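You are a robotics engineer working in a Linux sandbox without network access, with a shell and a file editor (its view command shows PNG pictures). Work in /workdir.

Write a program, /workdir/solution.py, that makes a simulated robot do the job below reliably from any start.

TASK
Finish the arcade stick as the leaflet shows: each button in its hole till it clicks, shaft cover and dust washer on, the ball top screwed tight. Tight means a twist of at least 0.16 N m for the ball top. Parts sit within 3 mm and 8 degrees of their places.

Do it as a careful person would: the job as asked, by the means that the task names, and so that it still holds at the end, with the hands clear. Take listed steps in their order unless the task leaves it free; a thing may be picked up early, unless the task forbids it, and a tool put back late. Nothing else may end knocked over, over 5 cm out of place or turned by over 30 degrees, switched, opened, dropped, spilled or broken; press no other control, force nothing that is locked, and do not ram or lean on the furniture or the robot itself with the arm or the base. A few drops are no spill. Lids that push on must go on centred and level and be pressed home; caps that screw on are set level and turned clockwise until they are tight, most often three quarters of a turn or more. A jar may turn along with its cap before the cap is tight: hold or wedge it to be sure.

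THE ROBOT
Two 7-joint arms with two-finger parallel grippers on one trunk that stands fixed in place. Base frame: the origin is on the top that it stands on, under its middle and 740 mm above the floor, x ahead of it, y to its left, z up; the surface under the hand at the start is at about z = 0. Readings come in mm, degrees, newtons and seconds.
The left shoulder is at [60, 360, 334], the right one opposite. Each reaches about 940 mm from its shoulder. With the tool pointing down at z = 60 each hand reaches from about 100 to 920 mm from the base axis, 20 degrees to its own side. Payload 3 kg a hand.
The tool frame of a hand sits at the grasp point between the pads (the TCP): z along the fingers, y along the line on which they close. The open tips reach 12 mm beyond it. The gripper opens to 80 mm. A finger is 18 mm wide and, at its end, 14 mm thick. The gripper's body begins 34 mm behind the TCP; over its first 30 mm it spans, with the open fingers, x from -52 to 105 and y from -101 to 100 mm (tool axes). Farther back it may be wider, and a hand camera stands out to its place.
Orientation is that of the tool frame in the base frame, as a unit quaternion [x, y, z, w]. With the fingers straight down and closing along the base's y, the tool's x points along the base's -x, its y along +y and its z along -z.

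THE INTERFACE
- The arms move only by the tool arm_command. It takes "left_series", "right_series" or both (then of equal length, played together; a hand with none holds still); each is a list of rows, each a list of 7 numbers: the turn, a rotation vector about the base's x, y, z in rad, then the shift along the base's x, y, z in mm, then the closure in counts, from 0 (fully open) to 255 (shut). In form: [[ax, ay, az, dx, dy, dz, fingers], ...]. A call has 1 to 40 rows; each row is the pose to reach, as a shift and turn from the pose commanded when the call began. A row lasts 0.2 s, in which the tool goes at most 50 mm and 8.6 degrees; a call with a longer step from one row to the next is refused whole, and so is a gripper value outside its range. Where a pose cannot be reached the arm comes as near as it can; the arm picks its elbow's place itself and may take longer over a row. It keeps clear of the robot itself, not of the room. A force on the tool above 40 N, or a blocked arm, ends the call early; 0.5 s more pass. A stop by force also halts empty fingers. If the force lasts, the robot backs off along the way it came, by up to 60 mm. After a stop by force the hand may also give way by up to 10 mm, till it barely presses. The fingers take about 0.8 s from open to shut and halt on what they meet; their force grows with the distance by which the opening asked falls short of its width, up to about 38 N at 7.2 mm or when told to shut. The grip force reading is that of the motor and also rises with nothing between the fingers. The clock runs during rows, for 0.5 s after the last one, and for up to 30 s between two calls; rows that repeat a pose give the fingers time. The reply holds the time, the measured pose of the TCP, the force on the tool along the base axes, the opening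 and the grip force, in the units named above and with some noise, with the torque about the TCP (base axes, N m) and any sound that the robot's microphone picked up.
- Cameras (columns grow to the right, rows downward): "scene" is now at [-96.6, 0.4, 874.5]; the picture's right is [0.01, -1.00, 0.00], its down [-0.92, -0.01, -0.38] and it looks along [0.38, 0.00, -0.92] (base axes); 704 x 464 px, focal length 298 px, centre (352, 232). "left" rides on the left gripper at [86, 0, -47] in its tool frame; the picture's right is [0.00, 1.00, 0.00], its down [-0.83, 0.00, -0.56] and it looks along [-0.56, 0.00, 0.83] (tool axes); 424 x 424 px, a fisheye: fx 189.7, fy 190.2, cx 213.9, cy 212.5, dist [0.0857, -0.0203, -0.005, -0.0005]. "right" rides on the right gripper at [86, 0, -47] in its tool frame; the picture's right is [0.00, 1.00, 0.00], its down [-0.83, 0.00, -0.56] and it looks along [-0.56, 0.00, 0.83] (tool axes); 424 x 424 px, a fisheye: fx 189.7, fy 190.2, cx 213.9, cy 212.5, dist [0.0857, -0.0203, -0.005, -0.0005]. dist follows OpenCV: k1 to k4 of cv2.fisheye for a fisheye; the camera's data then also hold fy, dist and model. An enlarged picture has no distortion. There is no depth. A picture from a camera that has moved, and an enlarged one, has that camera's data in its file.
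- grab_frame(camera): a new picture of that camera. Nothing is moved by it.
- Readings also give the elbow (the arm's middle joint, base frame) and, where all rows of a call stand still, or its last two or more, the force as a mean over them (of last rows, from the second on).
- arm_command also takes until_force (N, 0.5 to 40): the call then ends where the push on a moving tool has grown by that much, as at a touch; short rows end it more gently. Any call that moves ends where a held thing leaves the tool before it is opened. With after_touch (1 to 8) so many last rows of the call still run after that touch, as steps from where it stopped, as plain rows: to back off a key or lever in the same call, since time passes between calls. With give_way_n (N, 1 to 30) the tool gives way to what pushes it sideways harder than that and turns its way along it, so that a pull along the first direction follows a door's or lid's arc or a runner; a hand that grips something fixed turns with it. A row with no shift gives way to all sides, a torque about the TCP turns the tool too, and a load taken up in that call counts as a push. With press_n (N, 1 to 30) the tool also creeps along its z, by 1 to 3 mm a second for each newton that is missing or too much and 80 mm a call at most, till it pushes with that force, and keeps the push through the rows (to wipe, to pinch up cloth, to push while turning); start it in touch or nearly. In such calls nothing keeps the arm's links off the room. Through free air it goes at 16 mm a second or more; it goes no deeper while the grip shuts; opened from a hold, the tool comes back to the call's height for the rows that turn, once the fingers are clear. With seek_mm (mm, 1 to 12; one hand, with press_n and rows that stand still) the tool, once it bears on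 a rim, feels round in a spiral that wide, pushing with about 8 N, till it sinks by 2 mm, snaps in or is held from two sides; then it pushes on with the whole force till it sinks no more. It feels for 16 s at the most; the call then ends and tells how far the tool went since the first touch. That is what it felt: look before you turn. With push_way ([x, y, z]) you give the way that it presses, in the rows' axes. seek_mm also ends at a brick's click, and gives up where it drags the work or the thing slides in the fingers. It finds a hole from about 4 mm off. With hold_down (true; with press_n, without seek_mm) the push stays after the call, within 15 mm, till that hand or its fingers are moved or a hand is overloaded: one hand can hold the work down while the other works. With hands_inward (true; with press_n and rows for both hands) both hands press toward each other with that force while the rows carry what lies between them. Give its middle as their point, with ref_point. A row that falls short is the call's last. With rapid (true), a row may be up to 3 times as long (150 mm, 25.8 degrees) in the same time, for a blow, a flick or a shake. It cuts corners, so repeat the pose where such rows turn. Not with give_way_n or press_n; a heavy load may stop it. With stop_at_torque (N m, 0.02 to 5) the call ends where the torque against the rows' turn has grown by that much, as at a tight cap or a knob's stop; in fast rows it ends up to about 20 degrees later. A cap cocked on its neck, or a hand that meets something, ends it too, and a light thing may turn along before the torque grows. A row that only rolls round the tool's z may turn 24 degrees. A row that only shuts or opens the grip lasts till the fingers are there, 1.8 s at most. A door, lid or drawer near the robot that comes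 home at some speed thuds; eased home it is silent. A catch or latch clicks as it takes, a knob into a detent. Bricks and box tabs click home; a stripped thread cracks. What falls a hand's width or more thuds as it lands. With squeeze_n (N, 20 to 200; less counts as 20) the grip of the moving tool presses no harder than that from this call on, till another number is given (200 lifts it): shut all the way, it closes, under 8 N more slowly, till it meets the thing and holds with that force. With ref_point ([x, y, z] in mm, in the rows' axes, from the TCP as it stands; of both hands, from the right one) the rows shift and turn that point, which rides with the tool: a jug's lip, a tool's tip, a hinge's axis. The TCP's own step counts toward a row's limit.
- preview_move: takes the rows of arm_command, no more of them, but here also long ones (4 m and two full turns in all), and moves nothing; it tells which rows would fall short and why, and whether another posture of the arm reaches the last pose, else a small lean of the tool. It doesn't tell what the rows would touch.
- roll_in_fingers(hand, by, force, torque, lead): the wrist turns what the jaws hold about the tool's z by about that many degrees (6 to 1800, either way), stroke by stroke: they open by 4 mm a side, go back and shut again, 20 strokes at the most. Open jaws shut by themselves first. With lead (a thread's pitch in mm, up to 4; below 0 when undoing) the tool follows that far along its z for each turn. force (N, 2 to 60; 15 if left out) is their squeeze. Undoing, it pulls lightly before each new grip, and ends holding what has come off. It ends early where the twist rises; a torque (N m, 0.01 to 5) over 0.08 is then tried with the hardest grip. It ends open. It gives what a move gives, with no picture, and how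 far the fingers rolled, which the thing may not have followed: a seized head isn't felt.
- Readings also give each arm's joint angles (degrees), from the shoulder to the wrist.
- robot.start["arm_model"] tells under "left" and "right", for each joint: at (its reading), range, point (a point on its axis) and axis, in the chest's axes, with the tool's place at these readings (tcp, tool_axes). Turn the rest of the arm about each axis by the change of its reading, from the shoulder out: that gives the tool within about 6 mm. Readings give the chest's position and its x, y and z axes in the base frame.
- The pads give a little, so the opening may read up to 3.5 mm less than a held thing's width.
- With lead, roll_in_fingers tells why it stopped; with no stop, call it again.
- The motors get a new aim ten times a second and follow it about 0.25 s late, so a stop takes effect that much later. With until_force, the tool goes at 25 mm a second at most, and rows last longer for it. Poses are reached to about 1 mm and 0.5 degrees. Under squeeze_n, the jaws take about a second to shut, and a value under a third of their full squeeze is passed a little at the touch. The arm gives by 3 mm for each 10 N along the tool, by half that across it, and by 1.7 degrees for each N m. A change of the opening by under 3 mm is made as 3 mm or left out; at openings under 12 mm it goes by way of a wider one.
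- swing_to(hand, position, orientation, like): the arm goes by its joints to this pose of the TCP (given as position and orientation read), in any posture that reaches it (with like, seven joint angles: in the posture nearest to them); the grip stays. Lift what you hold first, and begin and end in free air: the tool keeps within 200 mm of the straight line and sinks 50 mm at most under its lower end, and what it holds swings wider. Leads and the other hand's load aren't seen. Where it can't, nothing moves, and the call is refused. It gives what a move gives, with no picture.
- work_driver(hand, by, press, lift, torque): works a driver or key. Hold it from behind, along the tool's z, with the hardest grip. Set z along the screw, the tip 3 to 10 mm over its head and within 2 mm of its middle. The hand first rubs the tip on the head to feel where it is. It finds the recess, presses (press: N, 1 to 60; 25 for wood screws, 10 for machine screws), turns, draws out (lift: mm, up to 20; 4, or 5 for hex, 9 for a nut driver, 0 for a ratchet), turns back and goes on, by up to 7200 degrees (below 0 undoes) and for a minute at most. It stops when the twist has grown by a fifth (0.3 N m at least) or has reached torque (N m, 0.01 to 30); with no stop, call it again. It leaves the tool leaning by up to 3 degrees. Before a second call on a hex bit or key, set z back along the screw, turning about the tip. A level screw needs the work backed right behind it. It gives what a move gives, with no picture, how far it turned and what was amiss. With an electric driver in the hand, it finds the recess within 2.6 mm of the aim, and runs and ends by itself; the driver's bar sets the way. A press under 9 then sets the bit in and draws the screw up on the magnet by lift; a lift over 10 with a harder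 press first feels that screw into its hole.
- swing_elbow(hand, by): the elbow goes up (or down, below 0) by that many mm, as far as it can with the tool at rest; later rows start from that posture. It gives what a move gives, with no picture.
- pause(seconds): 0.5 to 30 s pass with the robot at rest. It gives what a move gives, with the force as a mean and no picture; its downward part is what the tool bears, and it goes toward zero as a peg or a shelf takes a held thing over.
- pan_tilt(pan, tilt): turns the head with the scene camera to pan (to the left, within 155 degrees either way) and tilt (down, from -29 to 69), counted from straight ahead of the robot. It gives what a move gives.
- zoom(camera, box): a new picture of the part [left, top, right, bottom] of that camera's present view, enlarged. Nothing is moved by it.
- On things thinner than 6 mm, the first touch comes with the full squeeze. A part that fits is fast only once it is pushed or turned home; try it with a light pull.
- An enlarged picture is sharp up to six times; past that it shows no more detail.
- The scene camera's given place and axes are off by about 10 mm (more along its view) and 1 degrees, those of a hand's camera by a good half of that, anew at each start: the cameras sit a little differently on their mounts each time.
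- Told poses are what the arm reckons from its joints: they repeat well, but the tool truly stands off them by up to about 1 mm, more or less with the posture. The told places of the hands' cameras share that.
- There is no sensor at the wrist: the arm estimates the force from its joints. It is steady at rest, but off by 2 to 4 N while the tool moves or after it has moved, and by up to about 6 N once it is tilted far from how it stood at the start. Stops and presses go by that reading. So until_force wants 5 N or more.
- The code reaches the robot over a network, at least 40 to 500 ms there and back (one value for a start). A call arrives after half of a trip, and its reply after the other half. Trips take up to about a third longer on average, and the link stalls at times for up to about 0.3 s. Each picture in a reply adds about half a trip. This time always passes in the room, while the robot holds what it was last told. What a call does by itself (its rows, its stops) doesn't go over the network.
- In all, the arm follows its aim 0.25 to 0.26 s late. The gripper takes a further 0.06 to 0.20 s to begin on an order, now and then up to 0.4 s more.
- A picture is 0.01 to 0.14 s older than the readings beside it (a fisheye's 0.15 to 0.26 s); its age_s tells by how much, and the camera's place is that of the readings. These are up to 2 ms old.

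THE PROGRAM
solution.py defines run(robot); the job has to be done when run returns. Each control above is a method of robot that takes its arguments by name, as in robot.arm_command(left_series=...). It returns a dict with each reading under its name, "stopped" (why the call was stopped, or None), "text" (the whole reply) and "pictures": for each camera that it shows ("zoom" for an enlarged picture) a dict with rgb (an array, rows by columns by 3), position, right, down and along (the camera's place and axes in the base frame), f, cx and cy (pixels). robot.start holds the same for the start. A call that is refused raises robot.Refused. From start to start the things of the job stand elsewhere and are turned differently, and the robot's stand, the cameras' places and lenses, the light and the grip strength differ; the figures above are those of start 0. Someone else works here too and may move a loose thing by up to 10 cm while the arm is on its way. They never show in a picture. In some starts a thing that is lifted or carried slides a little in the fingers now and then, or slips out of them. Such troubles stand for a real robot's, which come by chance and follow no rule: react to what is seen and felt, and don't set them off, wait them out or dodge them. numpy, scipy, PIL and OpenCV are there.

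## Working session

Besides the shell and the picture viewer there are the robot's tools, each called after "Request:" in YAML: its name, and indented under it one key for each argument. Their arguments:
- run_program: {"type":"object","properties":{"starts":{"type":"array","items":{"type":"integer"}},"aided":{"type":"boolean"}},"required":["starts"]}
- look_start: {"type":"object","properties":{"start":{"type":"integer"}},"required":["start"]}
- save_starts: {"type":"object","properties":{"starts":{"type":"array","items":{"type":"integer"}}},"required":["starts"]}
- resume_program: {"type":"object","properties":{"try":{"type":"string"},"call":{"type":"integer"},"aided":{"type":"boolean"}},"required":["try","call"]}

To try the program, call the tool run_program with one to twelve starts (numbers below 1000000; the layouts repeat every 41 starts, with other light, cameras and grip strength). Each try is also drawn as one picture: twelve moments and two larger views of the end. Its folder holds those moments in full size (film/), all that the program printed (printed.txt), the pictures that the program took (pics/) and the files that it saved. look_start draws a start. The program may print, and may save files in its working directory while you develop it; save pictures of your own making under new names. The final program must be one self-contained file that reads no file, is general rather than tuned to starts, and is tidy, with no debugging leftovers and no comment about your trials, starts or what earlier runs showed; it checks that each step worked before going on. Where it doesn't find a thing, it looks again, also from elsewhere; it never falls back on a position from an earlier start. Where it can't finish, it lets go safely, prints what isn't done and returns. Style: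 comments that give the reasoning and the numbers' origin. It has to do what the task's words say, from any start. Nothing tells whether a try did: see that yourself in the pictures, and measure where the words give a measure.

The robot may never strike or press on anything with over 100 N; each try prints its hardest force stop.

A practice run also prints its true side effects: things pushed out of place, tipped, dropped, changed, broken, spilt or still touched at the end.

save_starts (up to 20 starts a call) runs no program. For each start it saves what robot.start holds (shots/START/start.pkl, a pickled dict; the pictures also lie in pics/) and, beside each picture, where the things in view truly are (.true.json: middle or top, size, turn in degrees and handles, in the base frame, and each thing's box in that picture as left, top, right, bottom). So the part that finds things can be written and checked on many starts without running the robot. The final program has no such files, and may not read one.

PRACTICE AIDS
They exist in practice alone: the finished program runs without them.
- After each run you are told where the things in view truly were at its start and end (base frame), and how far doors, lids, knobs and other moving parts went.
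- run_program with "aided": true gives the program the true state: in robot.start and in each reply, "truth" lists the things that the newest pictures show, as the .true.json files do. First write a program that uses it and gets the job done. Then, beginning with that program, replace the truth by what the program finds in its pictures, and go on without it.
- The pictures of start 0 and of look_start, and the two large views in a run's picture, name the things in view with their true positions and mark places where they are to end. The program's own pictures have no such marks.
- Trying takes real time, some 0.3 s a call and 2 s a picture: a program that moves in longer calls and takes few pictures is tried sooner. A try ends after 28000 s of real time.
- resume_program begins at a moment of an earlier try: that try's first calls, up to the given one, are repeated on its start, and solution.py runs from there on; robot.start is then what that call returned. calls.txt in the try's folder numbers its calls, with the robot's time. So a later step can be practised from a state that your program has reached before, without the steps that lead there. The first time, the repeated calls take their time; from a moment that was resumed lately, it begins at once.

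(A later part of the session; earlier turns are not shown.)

```bash
cd /workdir && cat dev/build.sh && wc -l src/*.py && cat src/a_geometry.py src/b_things.py src/c_vision.py
```

```text
#!/bin/bash
# usage: build.sh [extra files...]  -> solution.py = src + extras
cd /workdir; cat src/*.py "$@" > solution.py; python3 -m py_compile solution.py && wc -l solution.py
  131 src/a_geometry.py
  221 src/b_things.py
  193 src/c_vision.py
  252 src/d_arms.py
  242 src/e_table.py
  209 src/f_planning.py
  409 src/g_job.py
 1657 total
"""Finish the arcade stick: seven buttons, shaft cover, dust washer and ball top.

The scene camera maps the table. The hand cameras, first calibrated on the holes of the case,
measure each part before it is taken, again in the fingers, and again where it was put. A part
that cannot go in as it is held is set down upright on a free spot and taken anew.
Lengths are in mm, angles in degrees, forces in N; places are in the base frame.
"""
import copy
import heapq
from collections import namedtuple
from contextlib import suppress
from functools import lru_cache
from itertools import product

import cv2
import numpy as np
from scipy.spatial.transform import Rotation


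class Setback(Exception):
    """A step did not go as planned; the job looks again and starts that step over."""


def expect(condition, trouble):
    if not condition:
        raise Setback(trouble)


# ------------------------------------------------------------------------------------ geometry

EX, EY, UP = np.eye(3)


def unit(v):
    return v / (np.linalg.norm(v, axis=-1, keepdims=True) + 1e-12)


def distance(a, b):
    return float(np.linalg.norm(np.subtract(a, b)))


def angle(a, b):
    return float(np.degrees(np.arccos(np.clip(unit(a) @ unit(b), -1, 1))))


def wrap(degrees):
    return (degrees + 180) % 360 - 180


def heading(v):
    return float(np.degrees(np.arctan2(v[1], v[0])))


def spin(vector):
    return cv2.Rodrigues(np.array(vector, float))[0]


def turn(axis, degrees):
    return spin(np.radians(degrees) * axis)


def axes_about(z):
    """Right-handed axes (columns) whose third is z."""
    z = unit(z)
    x = unit(np.cross(EY if abs(z[1]) < 0.9 else EX, z))
    return np.column_stack([x, np.cross(z, x), z])


def at_height(point, z):
    return np.array([point[0], point[1], z], float)


def circle(count):
    a = np.linspace(0, 2 * np.pi, count, endpoint=False)
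    return np.column_stack([np.cos(a), np.sin(a), np.zeros(count)])


def grid(*ticks):
    return np.stack(np.meshgrid(*ticks, indexing="ij"), -1).reshape(-1, len(ticks))


def disc(radius):
    """A round kernel; the radius is in pixels."""
    size = 2 * int(round(radius)) + 1
    return cv2.getStructuringElement(cv2.MORPH_ELLIPSE, (size, size))


class Body:
    """Something with a place (at) and axes of its own (the columns of axes)."""

    def __init__(self, at, axes=np.eye(3)):
        self.at, self.axes = np.array(at, float), axes

    def local(self, points):
        return (points - self.at) @ self.axes

    def world(self, points):
        return self.at + np.asarray(points) @ self.axes.T

    def placed(self, at, axes=None):
        other = copy.copy(self)
        other.at, other.axes = np.array(at, float), self.axes if axes is None else axes
        return other

    def moved(self, step):
        """Shifted by step[:3] and turned about its own place by the rotation vector step[3:]."""
        return self.placed(self.at + step[:3], spin(step[3:]) @ self.axes)

    def seen_from(self, frame):
        return self.placed(frame.local(self.at), frame.axes.T @ self.axes)

    def carried_by(self, frame):
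        return self.placed(frame.world(self.at), frame.axes @ self.axes)


class Box(Body):
    def __init__(self, x, y, z):
        spans = np.sort(np.array([x, y, z], float))
        super().__init__(spans.mean(1))
        self.half = (spans[:, 1] - spans[:, 0]) / 2

    def blocks(self, points, eye):
        """Whether it stands between each point and the eye."""
        start = self.local(points)
        way = self.local(eye) - start + 1e-9
        first, last = np.sort([(-self.half - start) / way, (self.half - start) / way], 0)
        return np.maximum(first.max(-1), 0) < np.minimum(last.min(-1), 1)

    def skin(self, spacing):
        points = grid(*[np.linspace(-h, h, int(np.ceil(2 * h / spacing)) + 1) for h in self.half])
        return self.world(points[np.isclose(np.abs(points), self.half).any(1)])


# ---------------------------------------------------------------------------------- the things

class Shape:
    """A turned shape: its outer profile as (radius, height above its middle), from the foot up.

    grip is the height at which the pads take it, topple the tilt from which it still settles
    upright when let go (about half of its tipping angle), bore the radius of a through hole.
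    """

    def __init__(self, profile, grip, topple, bore=0.):
        self.r, self.h = np.array(profile, float).T
        self.grip, self.topple, self.bore = grip, topple, bore
        self.radius, self.foot, self.top = self.r.max(), self.h[0], self.h[-1]


def button_shape(less):
    """Body, flange and domed cap; the small button is the large one with 3 mm less radius."""
    profile = [(13.3, 0), (14.75, 1.5), (14.75, 20.4), (16.5, 20.4), (16.5, 24), (15.5, 24.8),
               (12.4, 24.8), (12.4, 27.2), (11.3, 28.1), (5, 29.1)]
    return Shape([(r - less, h - 14.5) for r, h in profile], grip=7.7, topple=15)


# All sizes were measured in calibrated pictures of the parts.
LARGE, SMALL = button_shape(0), button_shape(3)
TUBE = Shape([(6.5, -13.5), (6.5, 13.5)], grip=6, topple=7, bore=4.8)
RING = Shape([(19, -1), (19, 1)], grip=0, topple=40, bore=7.2)
# The ball is a sphere of 35 mm, cut flat 15.5 mm under its middle, where its hole is.
SPHERE = Shape([(17.5 * np.cos(a), 17.5 * np.sin(a)) for a in np.linspace(-1.088, 1.56, 22)],
               grip=0, topple=20)
SOCKET = 3.2  # the radius of that hole
SHAFT = Shape([(4.5, 0), (4.5, 28), (3, 28), (3, 37)], grip=0, topple=0)

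Kind = namedtuple("Kind", "name colour shape")
RED, YELLOW, BLUE, GREEN = (Kind(f"{colour} button", colour, LARGE)
                            for colour in ("red", "yellow", "blue", "green"))
ORANGE = Kind("orange button", "orange", SMALL)
COVER = Kind("shaft cover", "white", TUBE)
WASHER = Kind("dust washer", "white", RING)
BALL = Kind("ball top", "red", SPHERE)
STICK = Kind("shaft", "white", SHAFT)

# The leaflet's steps in its order. A seat is where the part's middle ends, from the middle of
# the panel: to the right, toward the START hole, and up.
Step = namedtuple("Step", "kind seat")
STEPS = [Step(RED, (86, 22, -5.9)), Step(YELLOW, (49, 24, -5.9)), Step(BLUE, (12, 12, -5.9)),
         Step(BLUE, (86, -17, -5.9)), Step(RED, (47, -15, -5.9)), Step(GREEN, (8, -27, -5.9)),
         Step(ORANGE, (-22, 58, -5.9)),
         Step(COVER, (-78, -8, 13.5)), Step(WASHER, (-78, -8, 1)), Step(BALL, (-78, -8, 44))]
BUTTON_STEPS, (COVER_STEP, WASHER_STEP, BALL_STEP) = STEPS[:7], STEPS[7:]
PANEL = 52.5  # height of the panel over the table

# Points on the edges that a camera should see, the directions across them (outward), and the
# colour on their inner side.
Edges = namedtuple("Edges", "points normals colour")


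def ring_edges(middle, axes, radius, eye, colour):
    out = circle(40) @ axes.T
    points = middle + radius * out
    return Edges(points, unit(np.cross(np.cross(axes[:, 2], out), eye - points))
                 * np.sign((eye - middle) @ axes[:, 2]), colour)


def line_edges(start, end, normal, eye, colour):
    points = np.linspace(start, end, int(distance(start, end) / 4))
    across = unit(np.cross(end - start, eye - points))
    return Edges(points, across * np.sign(across @ normal)[:, None], colour)


class Part(Body):
    def __init__(self, kind, at, axis=UP):
        super().__init__(at, axes_about(np.asarray(axis, float)))
        self.kind, self.shape = kind, kind.shape

    @property
    def axis(self):
        return self.axes[:, 2]

    @property
    def foot(self):
        return self.at + self.shape.foot * self.axis

    @property
    def tilt(self):
        tilt = angle(self.axis, UP)
        return min(tilt, 180 - tilt) if self.shape.bore else tilt

    @property
    def depth(self):
        """How far its lowest point lies under its middle."""
        rise = self.axis[2]
        return float((self.shape.r * np.sqrt(max(0., 1 - rise ** 2)) - self.shape.h * rise).max())

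    def resting(self, level):
        return self.placed(at_height(self.at, level + self.depth))

    def skin(self):
        s = self.shape
        rings = zip(np.r_[s.r[0] / 2, s.r, s.r[-1] / 2], np.r_[s.foot, s.h, s.top])
        return self.world(np.vstack([r * circle(16) + h * UP for r, h in rings]))

    def blocks(self, points, eye):
        s, way = self.shape, unit(eye - points)
        nearest = ((self.at - points) * way).sum(1)
        # Starting 1 mm out and allowing 0.2 mm keeps an edge from hiding itself.
        steps = np.maximum(nearest + np.linspace(-1, 1, 25)[:, None] * max(s.radius, s.top), 1)
        p = self.local(points + steps[..., None] * way)
        r = np.hypot(p[..., 0], p[..., 1])
        return ((r < np.interp(p[..., 2], s.h, s.r, left=0, right=0) - 0.2) & (r > s.bore)).any(0)

    def edges(self, eye):
        """Its outline, where the surface turns away from the eye, and the mouth of its bore."""
        s, e = self.shape, self.local(eye)
        if s is SPHERE:
            sight = axes_about(eye - self.at)
            back = s.radius ** 2 / distance(eye, self.at)
            rim = ring_edges(self.at + back * sight[:, 2], sight,
                             np.sqrt(s.radius ** 2 - back ** 2), eye, self.kind.colour)
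            socket = ring_edges(self.foot, self.axes, SOCKET, eye, "dark")
            return [rim, socket] if e[2] < s.foot else [rim]
        r, h = np.r_[0, s.r, 0], np.r_[s.foot, s.h, s.top]
        lengths = np.hypot(np.diff(r), np.diff(h))
        out, up = np.diff(h) / lengths, -np.diff(r) / lengths
        around = circle(56)
        points, normals = [], []
        facing = out[:, None] * (around @ e - r[:-1, None]) + (up * (e[2] - h[:-1]))[:, None] > 0
        for k in range(1, len(lengths)):
            if up[k] * out[k - 1] - out[k] * up[k - 1] > 0:  # a convex corner
                way = around[facing[k - 1] != facing[k]]
                p = r[k] * way + h[k] * UP
                n = unit(np.cross(np.cross(UP, way), e - p))
                mean = (out[k - 1] + out[k]) * way + (up[k - 1] + up[k]) * UP
                points.append(p)
                normals.append(n * np.sign((n * mean).sum(1))[:, None])
        for k in np.flatnonzero(out > 0.3):
            cosine = (r[k] - up[k] * (e[2] - h[k]) / out[k]) / max(np.hypot(*e[:2]), 1e-6)
            for side in (-1, 1) if abs(cosine) < 1 else ():
                way = turn(UP, heading(e) + side * np.degrees(np.arccos(cosine)))[:, 0]
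                t = (np.arange(0.75, lengths[k], 1.5) / lengths[k])[:, None]
                points.append((r[k] + t * (r[k + 1] - r[k])) * way
                              + (h[k] + t * (h[k + 1] - h[k])) * UP)
                normals.append(np.tile(out[k] * way + up[k] * UP, (len(t), 1)))
        points, normals = self.world(np.vstack(points)), np.vstack(normals) @ self.axes.T
        # An edge with the part itself behind it hardly shows.
        shows = ~self.blocks(points + 0.8 * normals, 2 * points - eye)
        found = [Edges(points[shows], normals[shows], self.kind.colour)]
        if s.bore and abs(e[2]) > s.top:
            mouth = self.world(np.sign(e[2]) * s.top * UP)
            found.append(ring_edges(mouth, self.axes, s.bore, eye, "white"))
        return found


class Case(Body):
    """Its place is the middle of its panel. done lists the steps whose parts are on it."""
    HALF = np.array([132., 87.])
    STRIPE = (112., -73.4, 1.4)  # the orange line: half length, place, half width
    DISC = 12.  # radius of the black disc round the shaft

    def __init__(self, at, yaw, done):
        super().__init__(at_height(at, PANEL), turn(UP, yaw))
        self.done = done

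    def seated(self, step):
        return Part(step.kind, self.world(step.seat))

    def mouth(self, step):
        return self.world(at_height(step.seat, 0))

    def fittings(self):
        return [self.seated(step) for step in self.done] + [Part(STICK, self.mouth(COVER_STEP))]

    def block(self):
        x, y = self.HALF
        return Box((-x, x), (-y, y), (-PANEL, -1.5)).carried_by(self)

    def covers(self, point, margin=0.):
        return bool((np.abs(self.local(point)[:2]) < self.HALF + margin).all())

    def blocks(self, points, eye):
        return np.any([thing.blocks(points, eye) for thing in [self.block(), *self.fittings()]], 0)

    def edges(self, eye):
        half, v, width = self.STRIPE
        found = [line_edges(self.world([-half, v + side * width, 0]),
                            self.world([half, v + side * width, 0]),
                            side * self.axes[:, 1], eye, "bright") for side in (-1, 1)]
        for step in BUTTON_STEPS:
            if step in self.done:
                for points, normals, colour in self.seated(step).edges(eye):
                    shows = points[:, 2] > self.at[2]
                    found.append(Edges(points[shows], normals[shows], colour))
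            else:
                found.append(ring_edges(self.mouth(step) - 0.7 * UP, self.axes,
                                        step.kind.shape.r[1] + 0.3, eye, "dark"))
        if WASHER_STEP in self.done:
            return found + self.seated(WASHER_STEP).edges(eye)[:1]
        return found + [ring_edges(self.mouth(COVER_STEP), self.axes, self.DISC, eye, "dark")]


class Board(Body):
    """The wooden board with three pegs on which the washer lies; its place is the washer's peg."""
    X, Y, HEIGHT = (-26., 70.), (-28., 72.), 10.
    SEAT = 22.  # how high the washer lies
    PEGS, PEG_HEIGHT = np.array([(0., 0., 0.), (24., 47., 0.), (47., 1., 0.)]), 26.

    def corners(self):
        return self.world([(self.X[i], self.Y[j], 0) for i, j in ((0, 0), (1, 0), (1, 1), (0, 1))])

    def covers(self, point):
        x, y, _ = self.local(point)
        return self.X[0] < x < self.X[1] and self.Y[0] < y < self.Y[1]

    def edges(self, eye):
        corners = self.corners() + self.HEIGHT * UP
        return [line_edges(a, b, np.cross(b - a, UP), eye, "white")
                for a, b in zip(corners, np.roll(corners, -1, 0))]

    def blocks(self, points, eye):
        return Box(self.X, self.Y, (0, self.HEIGHT - 1)).carried_by(self).blocks(points, eye)


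# ------------------------------------------------------------------------- measuring by camera

# Colours as (log red/green, log green/blue), which shading hardly changes; read off pictures.
COLOURS = [("table", 0.25, 0.42), ("table", 0.30, 0.58), ("white", 0.02, 0.02),
           ("white", 0.10, 0.12), ("teal", -0.7, 0.0), ("red", 1.0, 0.2), ("red", 1.0, 0.48),
           ("red", 0.7, 0.1), ("orange", 0.72, 0.78), ("orange", 0.63, 0.47),
           ("yellow", 0.27, 1.1), ("green", -0.45, 0.6), ("blue", -0.3, -0.42)]
COLOUR_NAMES = np.array([c[0] for c in COLOURS])
COLOUR_VALUES = np.array([c[1:] for c in COLOURS], np.float32)


def chroma(rgb):
    logs = np.log(np.maximum(rgb, 0) + 6)  # the 6 tames the grain in dark pixels
    return logs[..., :2] - logs[..., 1:]


def colour_gap(rgb, colour):
    values = COLOUR_VALUES[COLOUR_NAMES == colour]
    return np.linalg.norm(chroma(rgb)[..., None, :] - values, axis=-1).min(-1)


def name_colours(rgb, cast=0.):
    """The name of each pixel's nearest colour."""
    gaps = ((chroma(rgb)[..., None, :] - cast - COLOUR_VALUES) ** 2).sum(-1)
    return COLOUR_NAMES[gaps.argmin(-1)]


class View(Body):
    """A picture without distortion. Its axes are right, down and along; screens are the things
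    that may stand in the way of what is looked at."""

    def __init__(self, rgb, at, axes, f, centre, screens=()):
        super().__init__(at, axes)
        self.rgb, self.f, self.centre, self.screens = rgb, f, np.array(centre), list(screens)

    def pixels(self, points):
        p = self.local(points)
        return self.centre + self.f * p[..., :2] / np.maximum(p[..., 2:], 1)

    def rays(self, pixels):
        p = (np.asarray(pixels) - self.centre) / self.f
        return unit(np.concatenate([p, np.ones_like(p[..., :1])], -1) @ self.axes.T)

    def on_level(self, pixels, z):
        rays = self.rays(pixels)
        return self.at + rays * (z - self.at[2]) / rays[..., 2:]

    def shows(self, points, margin=3):
        pixels = self.pixels(points)
        return ((pixels > margin) & (pixels < np.array(self.rgb.shape[1::-1]) - margin)).all(-1)

    def sample(self, points):
        pixels = (self.pixels(points) - 0.5).astype(np.float32)
        return cv2.remap(self.rgb, pixels, None, cv2.INTER_CUBIC, borderMode=cv2.BORDER_REPLICATE)

    def hidden(self, points, screens):
        blocked = np.zeros(len(points), bool)
        for screen in screens:
            blocked |= screen.blocks(points, self.at)
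        return blocked


def trace(view, body, reach, screens=()):
    """Looks across each visible edge of the body, up to reach either way, for the real edge.

    Gives the points, their normals, how far out the real edges lie, and how sure each is (0..1).
    """
    found = [(np.zeros((0, 3)), np.zeros((0, 3)), np.zeros(0), np.zeros(0))]
    groups = body.edges(view.at)
    every = np.vstack([group.points for group in groups])
    seen = view.shows(every)
    seen[seen] = ~view.hidden(every[seen], [body, *view.screens, *screens])
    ends = np.cumsum([len(group.points) for group in groups])
    for (points, normals, colour), keep in zip(groups, np.split(seen, ends[:-1])):
        if not keep.any():
            continue
        points, normals = points[keep], normals[keep]
        pixel = view.local(points)[:, 2].mean() / view.f
        pace = max(pixel / 2, reach / 16, 0.12)
        count = int(np.ceil(reach / pace)) + 1
        offsets = pace * np.arange(-count, count + 1)

        def across(by):
            rgb = view.sample(points[:, None] + (offsets + by)[:, None] * normals[:, None])
            return np.maximum(cv2.GaussianBlur(rgb, (7, 1), 1.2), 0)

        change = (across(pace) - across(-pace)) / (across(0).mean(1, keepdims=True) + 30)
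        if colour in ("dark", "bright"):
            strength = np.maximum(change.sum(-1) * (1 if colour == "dark" else -1), 0)
        else:
            strength = np.abs(change).sum(-1)
        if colour not in ("dark", "bright", "white"):
            # Glare bleaches the outer millimetre of a glossy part, so its colour counts deeper in.
            inside = np.minimum(*[colour_gap(across(-4 * pace - d), colour) for d in (0, 1.5)])
            strength *= np.clip((colour_gap(across(4 * pace), colour) - inside) / 0.3, 0, 1)
        # Of two like edges the nearer one wins.
        best = np.argmax(strength * np.exp(-0.7 * (offsets / reach) ** 2), 1)
        inner = np.clip(best, 1, len(offsets) - 2)
        before, peak, after = (strength[np.arange(len(best)), inner + k] for k in (-1, 0, 1))
        between = np.clip((after - before) / (4 * peak - 2 * before - 2 * after + 1e-6), -1, 1)
        sure = peak ** 2 / (peak ** 2 + 0.08 ** 2) * (best == inner)  # 0.08 is twice the grain
        found.append((points, normals, offsets[inner] + pace * between, sure))
    return [np.concatenate(column) for column in zip(*found)]


def levers(points, normals, pivot):
    """How far each edge goes outward for a shift of its body, and for a turn about the pivot."""
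    return np.hstack([normals, np.cross(points - pivot, normals)])


def robust_step(rows, offsets, sure, reach, spread, strayed):
    """The step that best explains the offsets, with stray edges weighed down. The unknowns have
    already strayed so far from their first guess, which is good to within spread."""
    scale = max(reach / 4, 0.2)
    step, weights = np.zeros(len(spread)), sure
    for _ in range(6):
        # Neighbouring edge points share their errors, so each counts as good to 1 mm only.
        normal = rows.T @ (weights[:, None] * rows) + np.diag(spread ** -2.)
        step = np.linalg.solve(normal, rows.T @ (weights * offsets) - strayed / spread ** 2)
        weights = sure / (1 + ((offsets - rows @ step) / scale) ** 2) ** 2
    return step


def support(views, body, screens=()):
    """The share of the body's visible edges that the pictures confirm."""
    total = count = 0
    for view in views:
        near = max(0.5, distance(view.at, body.at) / view.f)
        _, _, offsets, sure = trace(view, body, 2.5 * near, screens)
        total += (sure * np.exp(-0.5 * (offsets / near) ** 2)).sum()
        count += len(sure)
    return total / max(count, 30)


def fit(views, body, shift, tilt, reaches=(4, 2.5, 1.5, 1), screens=(), frame=np.eye(3)):
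    """Moves the body till its edges lie on those in the pictures. shift and tilt tell how far
    it may be from the guess, along and about the axes of frame."""
    spread = np.r_[np.broadcast_to(shift, 3), np.radians(np.broadcast_to(tilt, 3))]
    basis, strayed = np.kron(np.eye(2), frame), np.zeros(6)
    for reach in reaches:
        traces = [trace(view, body, reach, screens) for view in views]
        points, normals, offsets, sure = map(np.concatenate, zip(*traces))
        step = robust_step(levers(points, normals, body.at) @ basis, offsets, sure, reach,
                           spread, strayed)
        strayed += step
        body = body.moved(basis @ step)
    return body


def find_socket(view, ball):
    """The ball, turned so that its hole is where the picture shows it; None if it shows none."""
    # Seen more than 65 degrees off its axis, the hole is too thin a slit.
    sight = axes_about(view.at - ball.at)
    turns = [v for v in grid(*[np.radians(np.arange(-66, 67, 2.5))] * 2, [0.]) if v @ v < 1.3]
    frames = np.array([sight @ spin(v) for v in turns])
    flat = np.vstack([0.5 * SOCKET * circle(6), 1.7 * SOCKET * circle(12)]) - SPHERE.foot * UP
    points = ball.at + np.einsum("nij,kj->nki", frames, flat)
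    rgb = view.sample(points)
    dark = (rgb[:, :6, 0].mean(1) + 3) / (np.sort(rgb[:, 6:, 0])[:, 2] + 3)
    hidden = view.hidden(points[:, :6].reshape(-1, 3), view.screens).reshape(-1, 6).any(1)
    dark[hidden | ((name_colours(rgb[:, 6:]) == "red").mean(1) < 0.6)] = 1
    if dark.min() > 0.75:  # shading alone gives 0.9 and more, the hole about 0.5
        return None
    ball = Part(BALL, ball.at, -frames[dark.argmin()][:, 2])
    return fit([view], ball, 1, 10, (2, 1.5, 1, 1))


def calibrate(views, case, error, spread, case_spread):
    """Finds the camera's error and the case's place with which all views agree on its edges.
    The views stand where the camera was told to be; the spreads tell what to trust how far."""
    spread = np.r_[np.repeat(spread, 3), case_spread, case_spread, 0.01, 0.01, 0.01, case_spread / 3]
    spread[[3, 4, 5, 9, 10, 11]] *= np.pi / 180
    strayed = np.r_[error, np.zeros(6)]
    for reach in (10, 8, 5, 3, 2, 1.5, 1, 1):
        rows, traces = [], []
        for view in views:
            view = corrected(view, strayed[:6])
            points, normals, *found = trace(view, case, max(reach, 1.5 * view.at[2] / view.f))
            rows.append(np.hstack([-levers(points, normals, view.at) @ np.kron(np.eye(2), view.axes),
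                                   levers(points, normals, case.at)]))
            traces.append(found)
        step = robust_step(np.vstack(rows), *map(np.concatenate, zip(*traces)), reach, spread,
                           strayed)
        strayed += step
        case = case.moved(step[6:])
    return strayed[:6], case


def corrected(camera, error):
    """The camera where it truly is; the error is a shift and a turn in its own axes."""
    return camera.placed(camera.world(error[:3]), camera.axes @ spin(error[3:]))
```

```bash
cd /workdir && cat src/d_arms.py src/e_table.py
```

```text
# ---------------------------------------------------------------------------- cameras and arms

def told_place(picture):
    axes = np.column_stack([picture["right"], picture["down"], picture["along"]])
    return Body(picture["position"], Rotation.from_matrix(axes).as_matrix())


class Camera:
    """error is how the camera truly stands from its told place: a shift and a turn, own axes."""

    def __init__(self, robot, name):
        self.robot, self.name, self.error = robot, name, np.zeros(6)
        self.lens = robot.start["pictures"][name]
        self.size = np.array(self.lens["rgb"].shape[1::-1], float)
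        self.told = told_place(self.lens)

    def pixels(self, place, points):
        lens, p = self.lens, place.local(points)
        flat = p[:, :2] / np.maximum(p[:, 2:], 1)
        if lens.get("model") == "fisheye":
            r = np.linalg.norm(flat, axis=1, keepdims=True) + 1e-9
            t = np.arctan(r)
            flat *= t * (1 + sum(k * t ** (2 * n + 2) for n, k in enumerate(lens["dist"]))) / r
        return flat * lens["f"] + [lens["cx"], lens["cy"]]

    def zoom(self, points):
        """An enlarged picture that holds these points."""
        pixels = self.pixels(corrected(self.told, self.error), points)
        low, high = np.clip([pixels.min(0), pixels.max(0)], 0, self.size)
        half = self.size / 2 * np.clip(((high - low) / self.size).max(), 1 / 6, 0.99)
        middle = np.clip((low + high) / 2, half + 1, self.size - half - 1)
        box = np.r_[middle - half, middle + half].tolist()
        picture = self.robot.zoom(camera=self.name, box=box)["pictures"]["zoom"]
        self.told = told_place(picture)
        place = corrected(self.told, self.error)
        rgb = cv2.GaussianBlur(picture["rgb"].astype(np.float32), (0, 0), 0.7)
        return View(rgb, place.at, place.axes, picture["f"], (picture["cx"], picture["cy"]))


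class Pose(Body):
    """A place of the tool. At yaw 0 and pitch 0 it points down with its camera toward the robot;
    a pitch below 0 leans it toward the camera's side. The jaws always close level."""

    def __init__(self, at, yaw, pitch=0.):
        super().__init__(at, turn(UP, yaw) @ np.diag([-1., 1., -1.]) @ turn(EY, pitch))
        self.yaw, self.pitch = float(yaw), float(pitch)

    def raised(self, by, back=0.):
        """So much higher, and so much farther back along the tool."""
        return self.placed(self.at + by * UP - back * self.axes[:, 2])

    def toward(self, other, share):
        return Pose(self.at + share * (other.at - self.at),
                    self.yaw + share * (other.yaw - self.yaw),
                    self.pitch + share * (other.pitch - self.pitch))

    def steps_to(self, other, length, degrees):
        """How many steps of that length or turn it is to the other pose."""
        return max(distance(self.at, other.at) / length,
                   np.hypot(other.yaw - self.yaw, other.pitch - self.pitch) / degrees)


TIPS = 12.  # how far the fingers reach beyond the tool's point


def finger_boxes(opening):
    """Pads and shanks in the tool's frame, as measured in pictures."""
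    y = opening / 2
    return [box for s in (-1, 1) for box in (Box((-9, 9), (s * y, s * (y + 15)), (-6, TIPS)),
                                             Box((-10.5, 10.5), (s * y, s * (y + 26)), (-34, -6)))]


# The rest of the hand, likewise: its bar, the lug on its back, the camera and its stalk.
HAND_BOXES = [Box((-21, 21), (-104, 101), (-70, -34)), Box((-31, 31), (-104, 101), (-105, -70)),
              Box((-52, -31), (-17, 17), (-87, -47)), Box((72, 110), (-15, 15), (-88, -47)),
              Box((30, 72), (-15, 15), (-110, -80))]


def closure_for(opening):
    return int(round(255 * np.clip(1 - opening / 80, 0, 1)))


SHOULDER = np.array([60., 360., 334.])  # the left one
HOME_JOINTS = [-48., -28., 0., 136., 0., 72., -28.]  # of a parked arm with its elbow straight up

# The robot keeps its hands well clear of its own two columns and of its mast. Each row is a point
# of the tool and its least distance from a column and from the mast; fitted to what preview_move
# allows, they are good to 7 mm.
KEEP_CLEAR = np.array([(0, 0, 0, 92, 94), (0, -50, -30, 140, 68), (0, 0, -30, 140, 60),
                       (0, 50, -30, 140, 68), (0, -110, -36, 0, 68), (0, 110, -36, 0, 68),
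                       (0, 0, -90, 171, 60), (0, 0, -207, 171, 60), (62, 0, -65, 144, 46)])


def crowding(pose):
    """By how much the hand may be too near the robot itself."""
    x, y, _ = pose.world(KEEP_CLEAR[:, :3]).T
    gaps = np.column_stack([np.hypot(x - 52, np.abs(y) - SHOULDER[1]), np.hypot(x + 3, y)])
    return max(0., (KEEP_CLEAR[:, 3:] + 7 - gaps).max())


class Arm:
    def __init__(self, robot, side):
        self.robot, self.side, self.sign = robot, side, 1 if side == "left" else -1
        self.shoulder = SHOULDER * [1, self.sign, 1]
        # Parked here it hides nothing from the scene camera and is out of the other's way.
        self.home = Pose([330, 660 * self.sign, 400], 20 * self.sign)
        self.camera, self.closure = Camera(robot, side), 0
        self.mount = self.camera.told.seen_from(self.told_tool(robot.start))
        self.held = None  # the part in the fingers, in the tool's frame
        self.read(robot.start)

    def told_tool(self, reply):
        axes = Rotation.from_quat(reply[f"{self.side}_orientation"]).as_matrix()
        return Body(reply[f"{self.side}_position"], axes)

    def note(self, tool):
        self.tool = tool
        self.camera.told = self.mount.carried_by(tool)
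        # The last joint tells which way round the tool is wound.
        rough = heading(tool.at - self.shoulder) + self.sign * self.joints[6]
        yaw = rough + wrap(heading(tool.axes[:, 1]) - 90 - rough)
        along = Pose(tool.at, yaw).axes.T @ tool.axes[:, 2]
        self.pose = Pose(tool.at, yaw, np.degrees(np.arctan2(along[0], along[2])))

    def read(self, reply):
        """Takes in a reply; tells whether the call ran through."""
        self.joints = reply[f"{self.side}_joint angles"]
        self.note(self.told_tool(reply))
        self.text, self.opening = reply["text"], reply[f"{self.side}_gripper_width"]
        self.force = np.array(reply[f"{self.side}_force"])
        return not reply["stopped"] and "out of reach" not in self.text

    def rows(self, poses, start):
        rows, last = [], np.zeros(3)
        for pose in poses:
            vector = Rotation.from_matrix(pose.axes @ start.axes.T).as_rotvec()
            # Past half a turn the vector goes on growing instead of jumping to the other side.
            last = min(vector, vector - 2 * np.pi * unit(vector), key=lambda v: distance(v, last))
            rows.append([*last.tolist(), *(pose.at - start.at).tolist(), self.closure])
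        return rows

    def command(self, rows, **options):
        return self.read(self.robot.arm_command(**{f"{self.side}_series": rows}, **options))

    def stay(self, count=1, **options):
        return self.command([[0., 0., 0., 0., 0., 0., self.closure]] * count, **options)

    def go(self, goal, pace=45., **options):
        """Along a straight line, easing in and out, at pace mm a row; tells whether it got there.
        Rows count from the measured pose, which also takes out any standing error."""
        steps, ramp = self.pose.steps_to(goal, pace, 7.5), 0.35 if pace > 5 else 1.
        speeds = np.array([1.])
        while speeds.sum() < steps or speeds[0] > ramp:
            count = np.arange(1, len(speeds) + 2)
            speeds = np.minimum(1, ramp * np.minimum(count, count[::-1]))
        poses = [self.pose.toward(goal, share) for share in speeds.cumsum() / speeds.sum()]
        poses.append(goal)  # time to settle
        start = self.tool
        for first in range(0, len(poses), 40):
            if not self.command(self.rows(poses[first:first + 40], start), **options):
                return False
            start = poses[first:first + 40][-1]
        return True

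    def travel(self, *path, **options):
        """A move through free air, with whatever is held."""
        for pose in path:
            if self.pose.steps_to(pose, 1.5, 1) < 1 and pose is not path[-1]:
                continue
            clear = self.go(pose, **options)
            if "out of reach" in self.text:  # on a long way the elbow may sag toward the mast
                self.raise_elbow()
                clear = self.go(pose, **options)
            expect(self.held is None or self.opening > 5, "the part slipped from the fingers")
            expect(clear, "a move was stopped")

    def raise_elbow(self):
        with suppress(self.robot.Refused):
            self.read(self.robot.swing_elbow(hand=self.side, by=300))

    def follow(self, route):
        """The last leg of a route leads down among the things, so it ends at a touch."""
        self.travel(*route[:-1])
        self.travel(route[-1], pace=25, until_force=12)

    def untangle(self):
        """The arm picks its elbow's place itself and drifts into postures that reach less."""
        if np.abs(np.subtract(self.joints, HOME_JOINTS)).max() > 30:
            with suppress(self.robot.Refused):
                self.read(self.robot.swing_to(
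                    hand=self.side, position=self.home.at.tolist(), like=HOME_JOINTS,
                    orientation=Rotation.from_matrix(self.home.axes).as_quat().tolist()))

    def reaches(self, *path):
        poses = []
        for start, end in zip([self.pose, *path], path):
            count = int(start.steps_to(end, 400, 30)) + 1
            poses += [start.toward(end, (k + 1) / count) for k in range(count)]
        reply = self.robot.preview_move(**{f"{self.side}_series": self.rows(poses, self.tool)})
        return "every row is in reach" in reply["text"]

    def set_jaws(self, opening, **options):
        self.closure = closure_for(opening)
        self.stay(**options)

    def look(self, points):
        """An enlarged picture of these points, with the own hand as what may hide them."""
        view = self.camera.zoom(np.asarray(points))
        # The picture tells the orientation more finely than the reading. Its place is taken from
        # the reading, so that what is seen and what is moved share one frame.
        self.note(Body(self.tool.at, self.camera.told.axes @ self.mount.axes.T))
        view.at, view.screens = self.eye(self.tool).at, self.screens()
        return view

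    def screens(self):
        return [box.carried_by(self.tool) for box in finger_boxes(self.opening) + HAND_BOXES[:1]]

    def eye(self, pose):
        """The true place of the camera, were the tool at this pose."""
        return corrected(self.mount.carried_by(pose), self.camera.error)

    def easy_yaw(self, at):
        """The last joint's range of 328 degrees lies about the arm's heading, 45 degrees inward."""
        return heading(at - self.shoulder) - 45 * self.sign

    def unwound(self, at, yaw):
        """The turn of this yaw that the last joint can take."""
        return self.easy_yaw(at) + wrap(yaw - self.easy_yaw(at))

    def wrist(self, pose):
        """The wrist joint lies 210 mm behind the tool and 88 mm off its axis, toward the arm."""
        back = pose.world([0, 0, -210])
        return back + 88 * unit(np.cross(pose.axes[:, 2],
                                         np.cross(self.shoulder - back, pose.axes[:, 2])))

    def strain(self, pose):
        """A price for poses near the robot, or near the end of the elbow's or wrist's range."""
        span = distance(self.wrist(pose), self.shoulder)
        twist = abs(pose.yaw - self.easy_yaw(pose.at))
        return (0.3 * max(0., 300 - span, span - 620) + 3 * max(0., 225 - span, span - 710)
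                + 0.5 * max(0., twist - 110) + 5 * crowding(pose))

    def effort(self, pose):
        """A small price for the way there, to settle ties."""
        return 0.008 * distance(self.pose.at, pose.at) + 0.02 * abs(self.pose.yaw - pose.yaw)


def around(point, radius):
    """Points that frame a ball of this radius, for a picture."""
    return point + radius * unit(grid(*[(-1., 0., 1.)] * 3))


# ------------------------------------------------------------------------ the map of the table

CELL = 2.
MAP_X, MAP_Y = np.arange(-100, 760, CELL), np.arange(-800, 800, CELL)
MAP = grid(MAP_X, MAP_Y, [0.]).reshape(len(MAP_X), len(MAP_Y), 3)
# The parts lie between the arms, from the mast to the leaflets; one that fell may roll farther.
FIELD = grid([0., 590.], [-500., 480.], [0.])
OUTFIELDS = [grid([0., 690.], [0., side], [0.]) for side in (-790, 790)]
# The mast and its clamp, and an arm's foot; measured in pictures.
MAST = [Box((-100, 50), (-46, 46), (0, 900)), Box((0, 84), (-28, 28), (0, 116))]
ARM_FOOT_RADIUS = 80.
WALL_X = 690.


class Spot(namedtuple("Spot", "kinds ground view levels holes alone")):
    """A patch in a view that may be a part of one of these kinds, resting on one of these levels
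    or in one of these holes; alone is how free of furniture it stands (0..1)."""

    def place(self, level):
        """Seen from aside, a part's middle stands nearer the camera than its patch."""
        height = level - self.kinds[0].shape.foot
        return self.ground + (self.view.at - self.ground) * height / self.view.at[2]

    @property
    def at(self):
        return self.place(self.levels[0])

    def guesses(self, kind):
        return [*(part for level in self.levels
                  for part in ways_to_rest(kind, self.place(level), level)),
                *(part for hole in self.holes for part in ways_to_sink(kind, hole))]

    def likeness(self, kind):
        """About 1 for a part of this kind that stands free, and under 0.3 for most else."""
        trust = {k: recognise(self.view, ways_to_rest(k, self.at, self.levels[0]), 4)[1]
                 for k in self.kinds}
        return (0.3 + 2 * trust[kind] - max(trust.values())) * self.alone ** 2


def cells(points):
    """Map coordinates in OpenCV's order: column (y), then row (x)."""
    return ((points[..., :2] - [MAP_X[0], MAP_Y[0]]) / CELL)[..., ::-1]


def footprint(points):
    mask = np.zeros(MAP.shape[:2], np.uint8)
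    cv2.fillConvexPoly(mask, cv2.convexHull(np.round(cells(points) * 16).astype(np.int32)), 1,
                       shift=4)
    return mask > 0


def grown(mask, by):
    return cv2.dilate(mask.astype(np.uint8), disc(by / CELL)) > 0


def opened(mask, width):
    """Without what is narrower than width."""
    return cv2.morphologyEx(mask.astype(np.uint8), cv2.MORPH_OPEN, disc(width / CELL / 2)) > 0


def patches(mask, least, most):
    """The connected patches whose area lies between these many square mm."""
    count, labels, stats, _ = cv2.connectedComponentsWithStats(mask.astype(np.uint8))
    return [labels == k for k in range(1, count) if least < stats[k, 4] * CELL ** 2 < most]


def from_arm_feet():
    return np.hypot(MAP[..., 0] - SHOULDER[0], np.abs(MAP[..., 1]) - SHOULDER[1])


def find_case(view, done, yaws=range(0, 360, 4)):
    """Matches a grey panel with marks at its holes against the picture, then fits its edges."""
    points = MAP[::2, ::2] + PANEL * UP
    rgb = cv2.resize(view.sample(MAP + PANEL * UP), points.shape[1::-1], None, 0, 0, cv2.INTER_AREA)
    seen, grey = view.shows(points), np.clip(rgb.mean(-1), 0, 255)
    usual = cv2.medianBlur(grey.astype(np.uint8), 15) + 10.
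    panel = seen & (name_colours(rgb) == "white") & (grey < 1.5 * usual)
    marked = seen * np.clip(4 * np.abs(grey + 10 - usual) / usual + ~panel, 0, 1)
    ticks = 2 * CELL * np.arange(-45, 46)
    near = grid(ticks, ticks, [0.]).reshape(len(ticks), len(ticks), 3)
    seats = np.array([step.seat[:2] for step in STEPS])
    best = (-np.inf,)
    for yaw in yaws:
        flat = (near @ turn(UP, yaw))[..., :2]
        outside = (np.abs(flat) - Case.HALF).max(-1)
        from_seat = np.linalg.norm(flat[..., None, :] - seats, axis=-1).min(-1)
        plain, rim, holes = (outside < -4) & (from_seat > 18), abs(outside - 12) < 8, from_seat < 13
        score = sum(cv2.filter2D(layer.astype(np.float32), -1, yes / yes.sum() - no / no.sum())
                    for layer, yes, no in ((panel, plain, rim), (marked, holes, plain)))
        top = np.unravel_index(score.argmax(), score.shape)
        if score[top] > best[0]:
            best = (score[top], Case(points[top], yaw, done))
    case = fit([view], best[1], (10, 10, 5), (0.01, 0.01, 5), (8, 6, 4, 3, 2, 2))
    return Case(case.at, heading(case.axes[:, 0]), done) if support([view], case) > 0.4 else None


def rough_calibration(views, case):
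    """A hand camera's shift misplaces the case by a step that turns with the hand. So views from
    several sides give a first guess of both: the case, and the camera's error."""
    yaws = heading(case.axes[:, 0]) + np.arange(-8, 9, 4)
    found = [(view, seen) for view in views for seen in [find_case(view, case.done, yaws)] if seen]
    expect(len(found) > 2, "the hand camera sees the case from too few sides")
    rows = np.vstack([np.hstack([np.eye(2), -view.axes[:2]]) for view, _ in found])
    answer = np.linalg.lstsq(rows, np.ravel([seen.at[:2] for _, seen in found]), rcond=0.01)[0]
    return found[0][1].placed(at_height(answer, PANEL)), np.r_[answer[2:], 0, 0, 0]


def find_board(view, peg):
    boards = [Board(at_height(peg, 0), turn(UP, yaw)) for yaw in range(0, 360, 6)]
    board = max(boards, key=lambda b: support([view], b))
    board = fit([view], board, (2, 2, 0.01), (0.01, 0.01, 5), (3, 2))
    return board if support([view], board) > 0.42 else None


def ways_to_rest(kind, at, level):
    """Upright, on its head, and on its side in every direction; on the case also leaning."""
    shape, axes = kind.shape, [UP]
    if shape is TUBE:
        axes += list(circle(12)[:6])
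    elif shape in (LARGE, SMALL):  # lying, a button rests on its flange and its foot: 5 degrees up
        axes += [-UP, *(circle(12) + 0.09 * UP)]
    if level > Board.SEAT and shape is not SPHERE:
        axes += list(0.4 * circle(8) + UP)
    return [Part(kind, at, axis).resting(level) for axis in axes]


def ways_to_sink(kind, hole):
    """Over an open hole a button is down on its tabs, or lies across it, or is cocked by some
    30 degrees between its rims; the heights follow from the sizes of both."""
    if kind.shape not in (LARGE, SMALL):
        return []
    return [Part(kind, hole - 5 * UP),
            *(Part(kind, hole + 10 * UP, way + 0.2 * UP) for way in circle(12)),
            *(Part(kind, hole + 3 * way + 8 * UP, 0.58 * way + UP) for way in circle(12))]


def recognise(view, guesses, reach):
    """The part that best explains the picture within reach of one of these, and its support."""
    def slid(part):
        swivel = 15 if 10 < part.tilt < 170 else 0.01
        return fit([view], part, (reach, reach, 0.3), (0.01, 0.01, swivel), (reach, reach / 2, 2))

    def settled(part):
        """It may also lean on something or stand on something thin, most of all on the case."""
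        leeway = 3 if part.at[2] > Board.SEAT + 10 else 1
        return fit([view], part, (2, 2, leeway), 0.01 if part.kind is BALL else 4 * leeway,
                   (1 + leeway, 2, 1.5, 1, 1))

    best = sorted(map(slid, guesses), key=lambda part: -support([view], part))[:3]
    return max(((part, support([view], part)) for part in map(settled, best)), key=lambda t: t[1])


class Survey:
    """What one picture from above tells: spots that may be parts, and how high all else may be."""

    def __init__(self, view, case, board):
        self.view, self.board, self.spots = view, board, []
        self.holes = [case.mouth(step) for step in BUTTON_STEPS if step not in case.done]
        self.loose = {step.kind for step in STEPS if step not in case.done}
        rgb, seen = view.sample(MAP), view.shows(MAP)
        seen[seen] = ~view.hidden(MAP[seen], view.screens)
        # The table's wood tells the light's colour cast.
        wood = seen & (name_colours(rgb) == "table")
        names = name_colours(rgb, np.median(chroma(rgb[wood]), 0) - COLOUR_VALUES[0]
                             if wood.any() else 0.)
        wood, grey = seen & (names == "table"), rgb.mean(-1)
        self.panel = seen & self.shadow(case.world(grid(*np.outer(Case.HALF - 4, [-1, 1]), [0.])))
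        fitted = np.any([self.shadow(part.skin()) for part in case.fittings()], 0)
        mast = np.vstack([MAST[1].skin(300), grid([-100., 55.], [-55., 55.], [0., 120.])])
        explained = grown(self.shadow(case.block().skin(300)) | self.shadow(mast), 5)
        free, light = seen & ~grown(fitted, 4), np.median(grey[seen & (wood | explained)])
        ground = wood | explained | grown(opened(seen & (grey < 0.5 * light), 100), 6)  # or a mat

        # Glare bleaches much of a glossy cap, so the colours vote over a few mm round each cell.
        # It also blurs the line between red and orange; the shapes tell those apart later.
        families = ((RED, BALL, ORANGE), (YELLOW,), (GREEN,), (BLUE,))
        masks = [free & np.isin(names, [kind.colour for kind in kinds]) for kinds in families]
        votes = np.array([cv2.GaussianBlur(mask.astype(np.float32), (0, 0), 5 / CELL)
                          for mask in masks])
        vivid, winner = votes.sum(0) > 0.3, votes.argmax(0)
        for k, kinds in enumerate(families):
            for patch in patches(opened(vivid & (winner == k), 14), 250, 6000):
                # Buttons printed on the leaflet have no ground round them.
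                if ground[grown(patch, 12) & ~grown(patch, 4)].mean() > 0.3:
                    explained |= grown(patch, 6)
                    for piece in self.split(patch):
                        self.add(kinds, piece, 1.)

        # White parts are grey patches too small to be furniture, or bright ones on the panel.
        other = seen & ~wood & ~explained
        pale = (other & ~grown(opened(other, 50), 2) & (from_arm_feet() > ARM_FOOT_RADIUS + 25)
                & (grey > 0.4 * light))
        if self.panel.any():
            pale |= opened(free & self.panel & ~grown(vivid, 6)
                           & (grey > 1.5 * np.median(grey[self.panel])), 8)
        for patch in patches(opened(grown(pale, 2), 10), 150, 2200):
            alone = (wood | explained)[grown(patch, 12) & ~grown(patch, 3)].mean()
            if alone > 0.5:
                self.add((WASHER if patch.sum() * CELL ** 2 > 950 else COVER,), patch, alone)
            if alone > 0.9:
                other &= ~grown(patch, 4)
        self.guess = self.guess_heights(opened(other, 8) | ~seen)

    def shadow(self, points):
        """The cells of the map that these points hide from the camera."""
        eye = self.view.at
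        return footprint(eye + (points - eye) * eye[2] / np.maximum(eye[2] - points[:, 2:], 1))

    def add(self, kinds, patch, alone):
        kinds = [kind for kind in kinds if kind in self.loose]
        if kinds:
            spot = Spot(kinds, MAP[patch].mean(0), self.view, [0], [], alone)
            if self.panel[patch].mean() > 0.6:
                holes = [hole for hole in self.holes if distance(hole, spot.place(PANEL)) < 32]
                spot = spot._replace(levels=[PANEL], holes=holes)
            elif WASHER in kinds:
                spot = spot._replace(levels=[Board.SEAT, Board.HEIGHT, 0])
            elif self.board and self.board.covers(spot.place(Board.HEIGHT)):
                spot = spot._replace(levels=[0, Board.HEIGHT])
            self.spots.append(spot)

    def split(self, patch):
        """Parts of one colour may touch: a patch much larger than one button is cut across."""
        middle = MAP[patch].mean(0)
        count = int(patch.sum() / self.shadow(Part(RED, middle).resting(0).skin()).sum() + 0.62)
        along = (MAP - middle) @ np.linalg.svd(MAP[patch] - middle, full_matrices=False)[2][0]
        cuts = np.quantile(along[patch], np.linspace(0, 1, max(count, 1) + 1))
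        return [patch & (along >= low) & (along <= high) for low, high in zip(cuts, cuts[1:])]

    @staticmethod
    def guess_heights(other):
        """One picture gives no heights, so these err on the high side: the things on the rack
        stand a little in from its edge and are 105 mm high at most, and the leaflets at the back
        rise by 1.65 mm for each mm from their feet, to 265 mm."""
        other = ~opened(~other, 24)
        inward = cv2.distanceTransform(other.astype(np.uint8), cv2.DIST_L2, 5) * CELL
        behind = np.zeros(other.shape, np.float32)
        for row in np.flatnonzero(MAP_X > 420):
            behind[row] = (behind[row - 1] + CELL) * other[row]
        return np.maximum(np.minimum(5 * inward, 108), np.minimum(2 * behind, 270))
```

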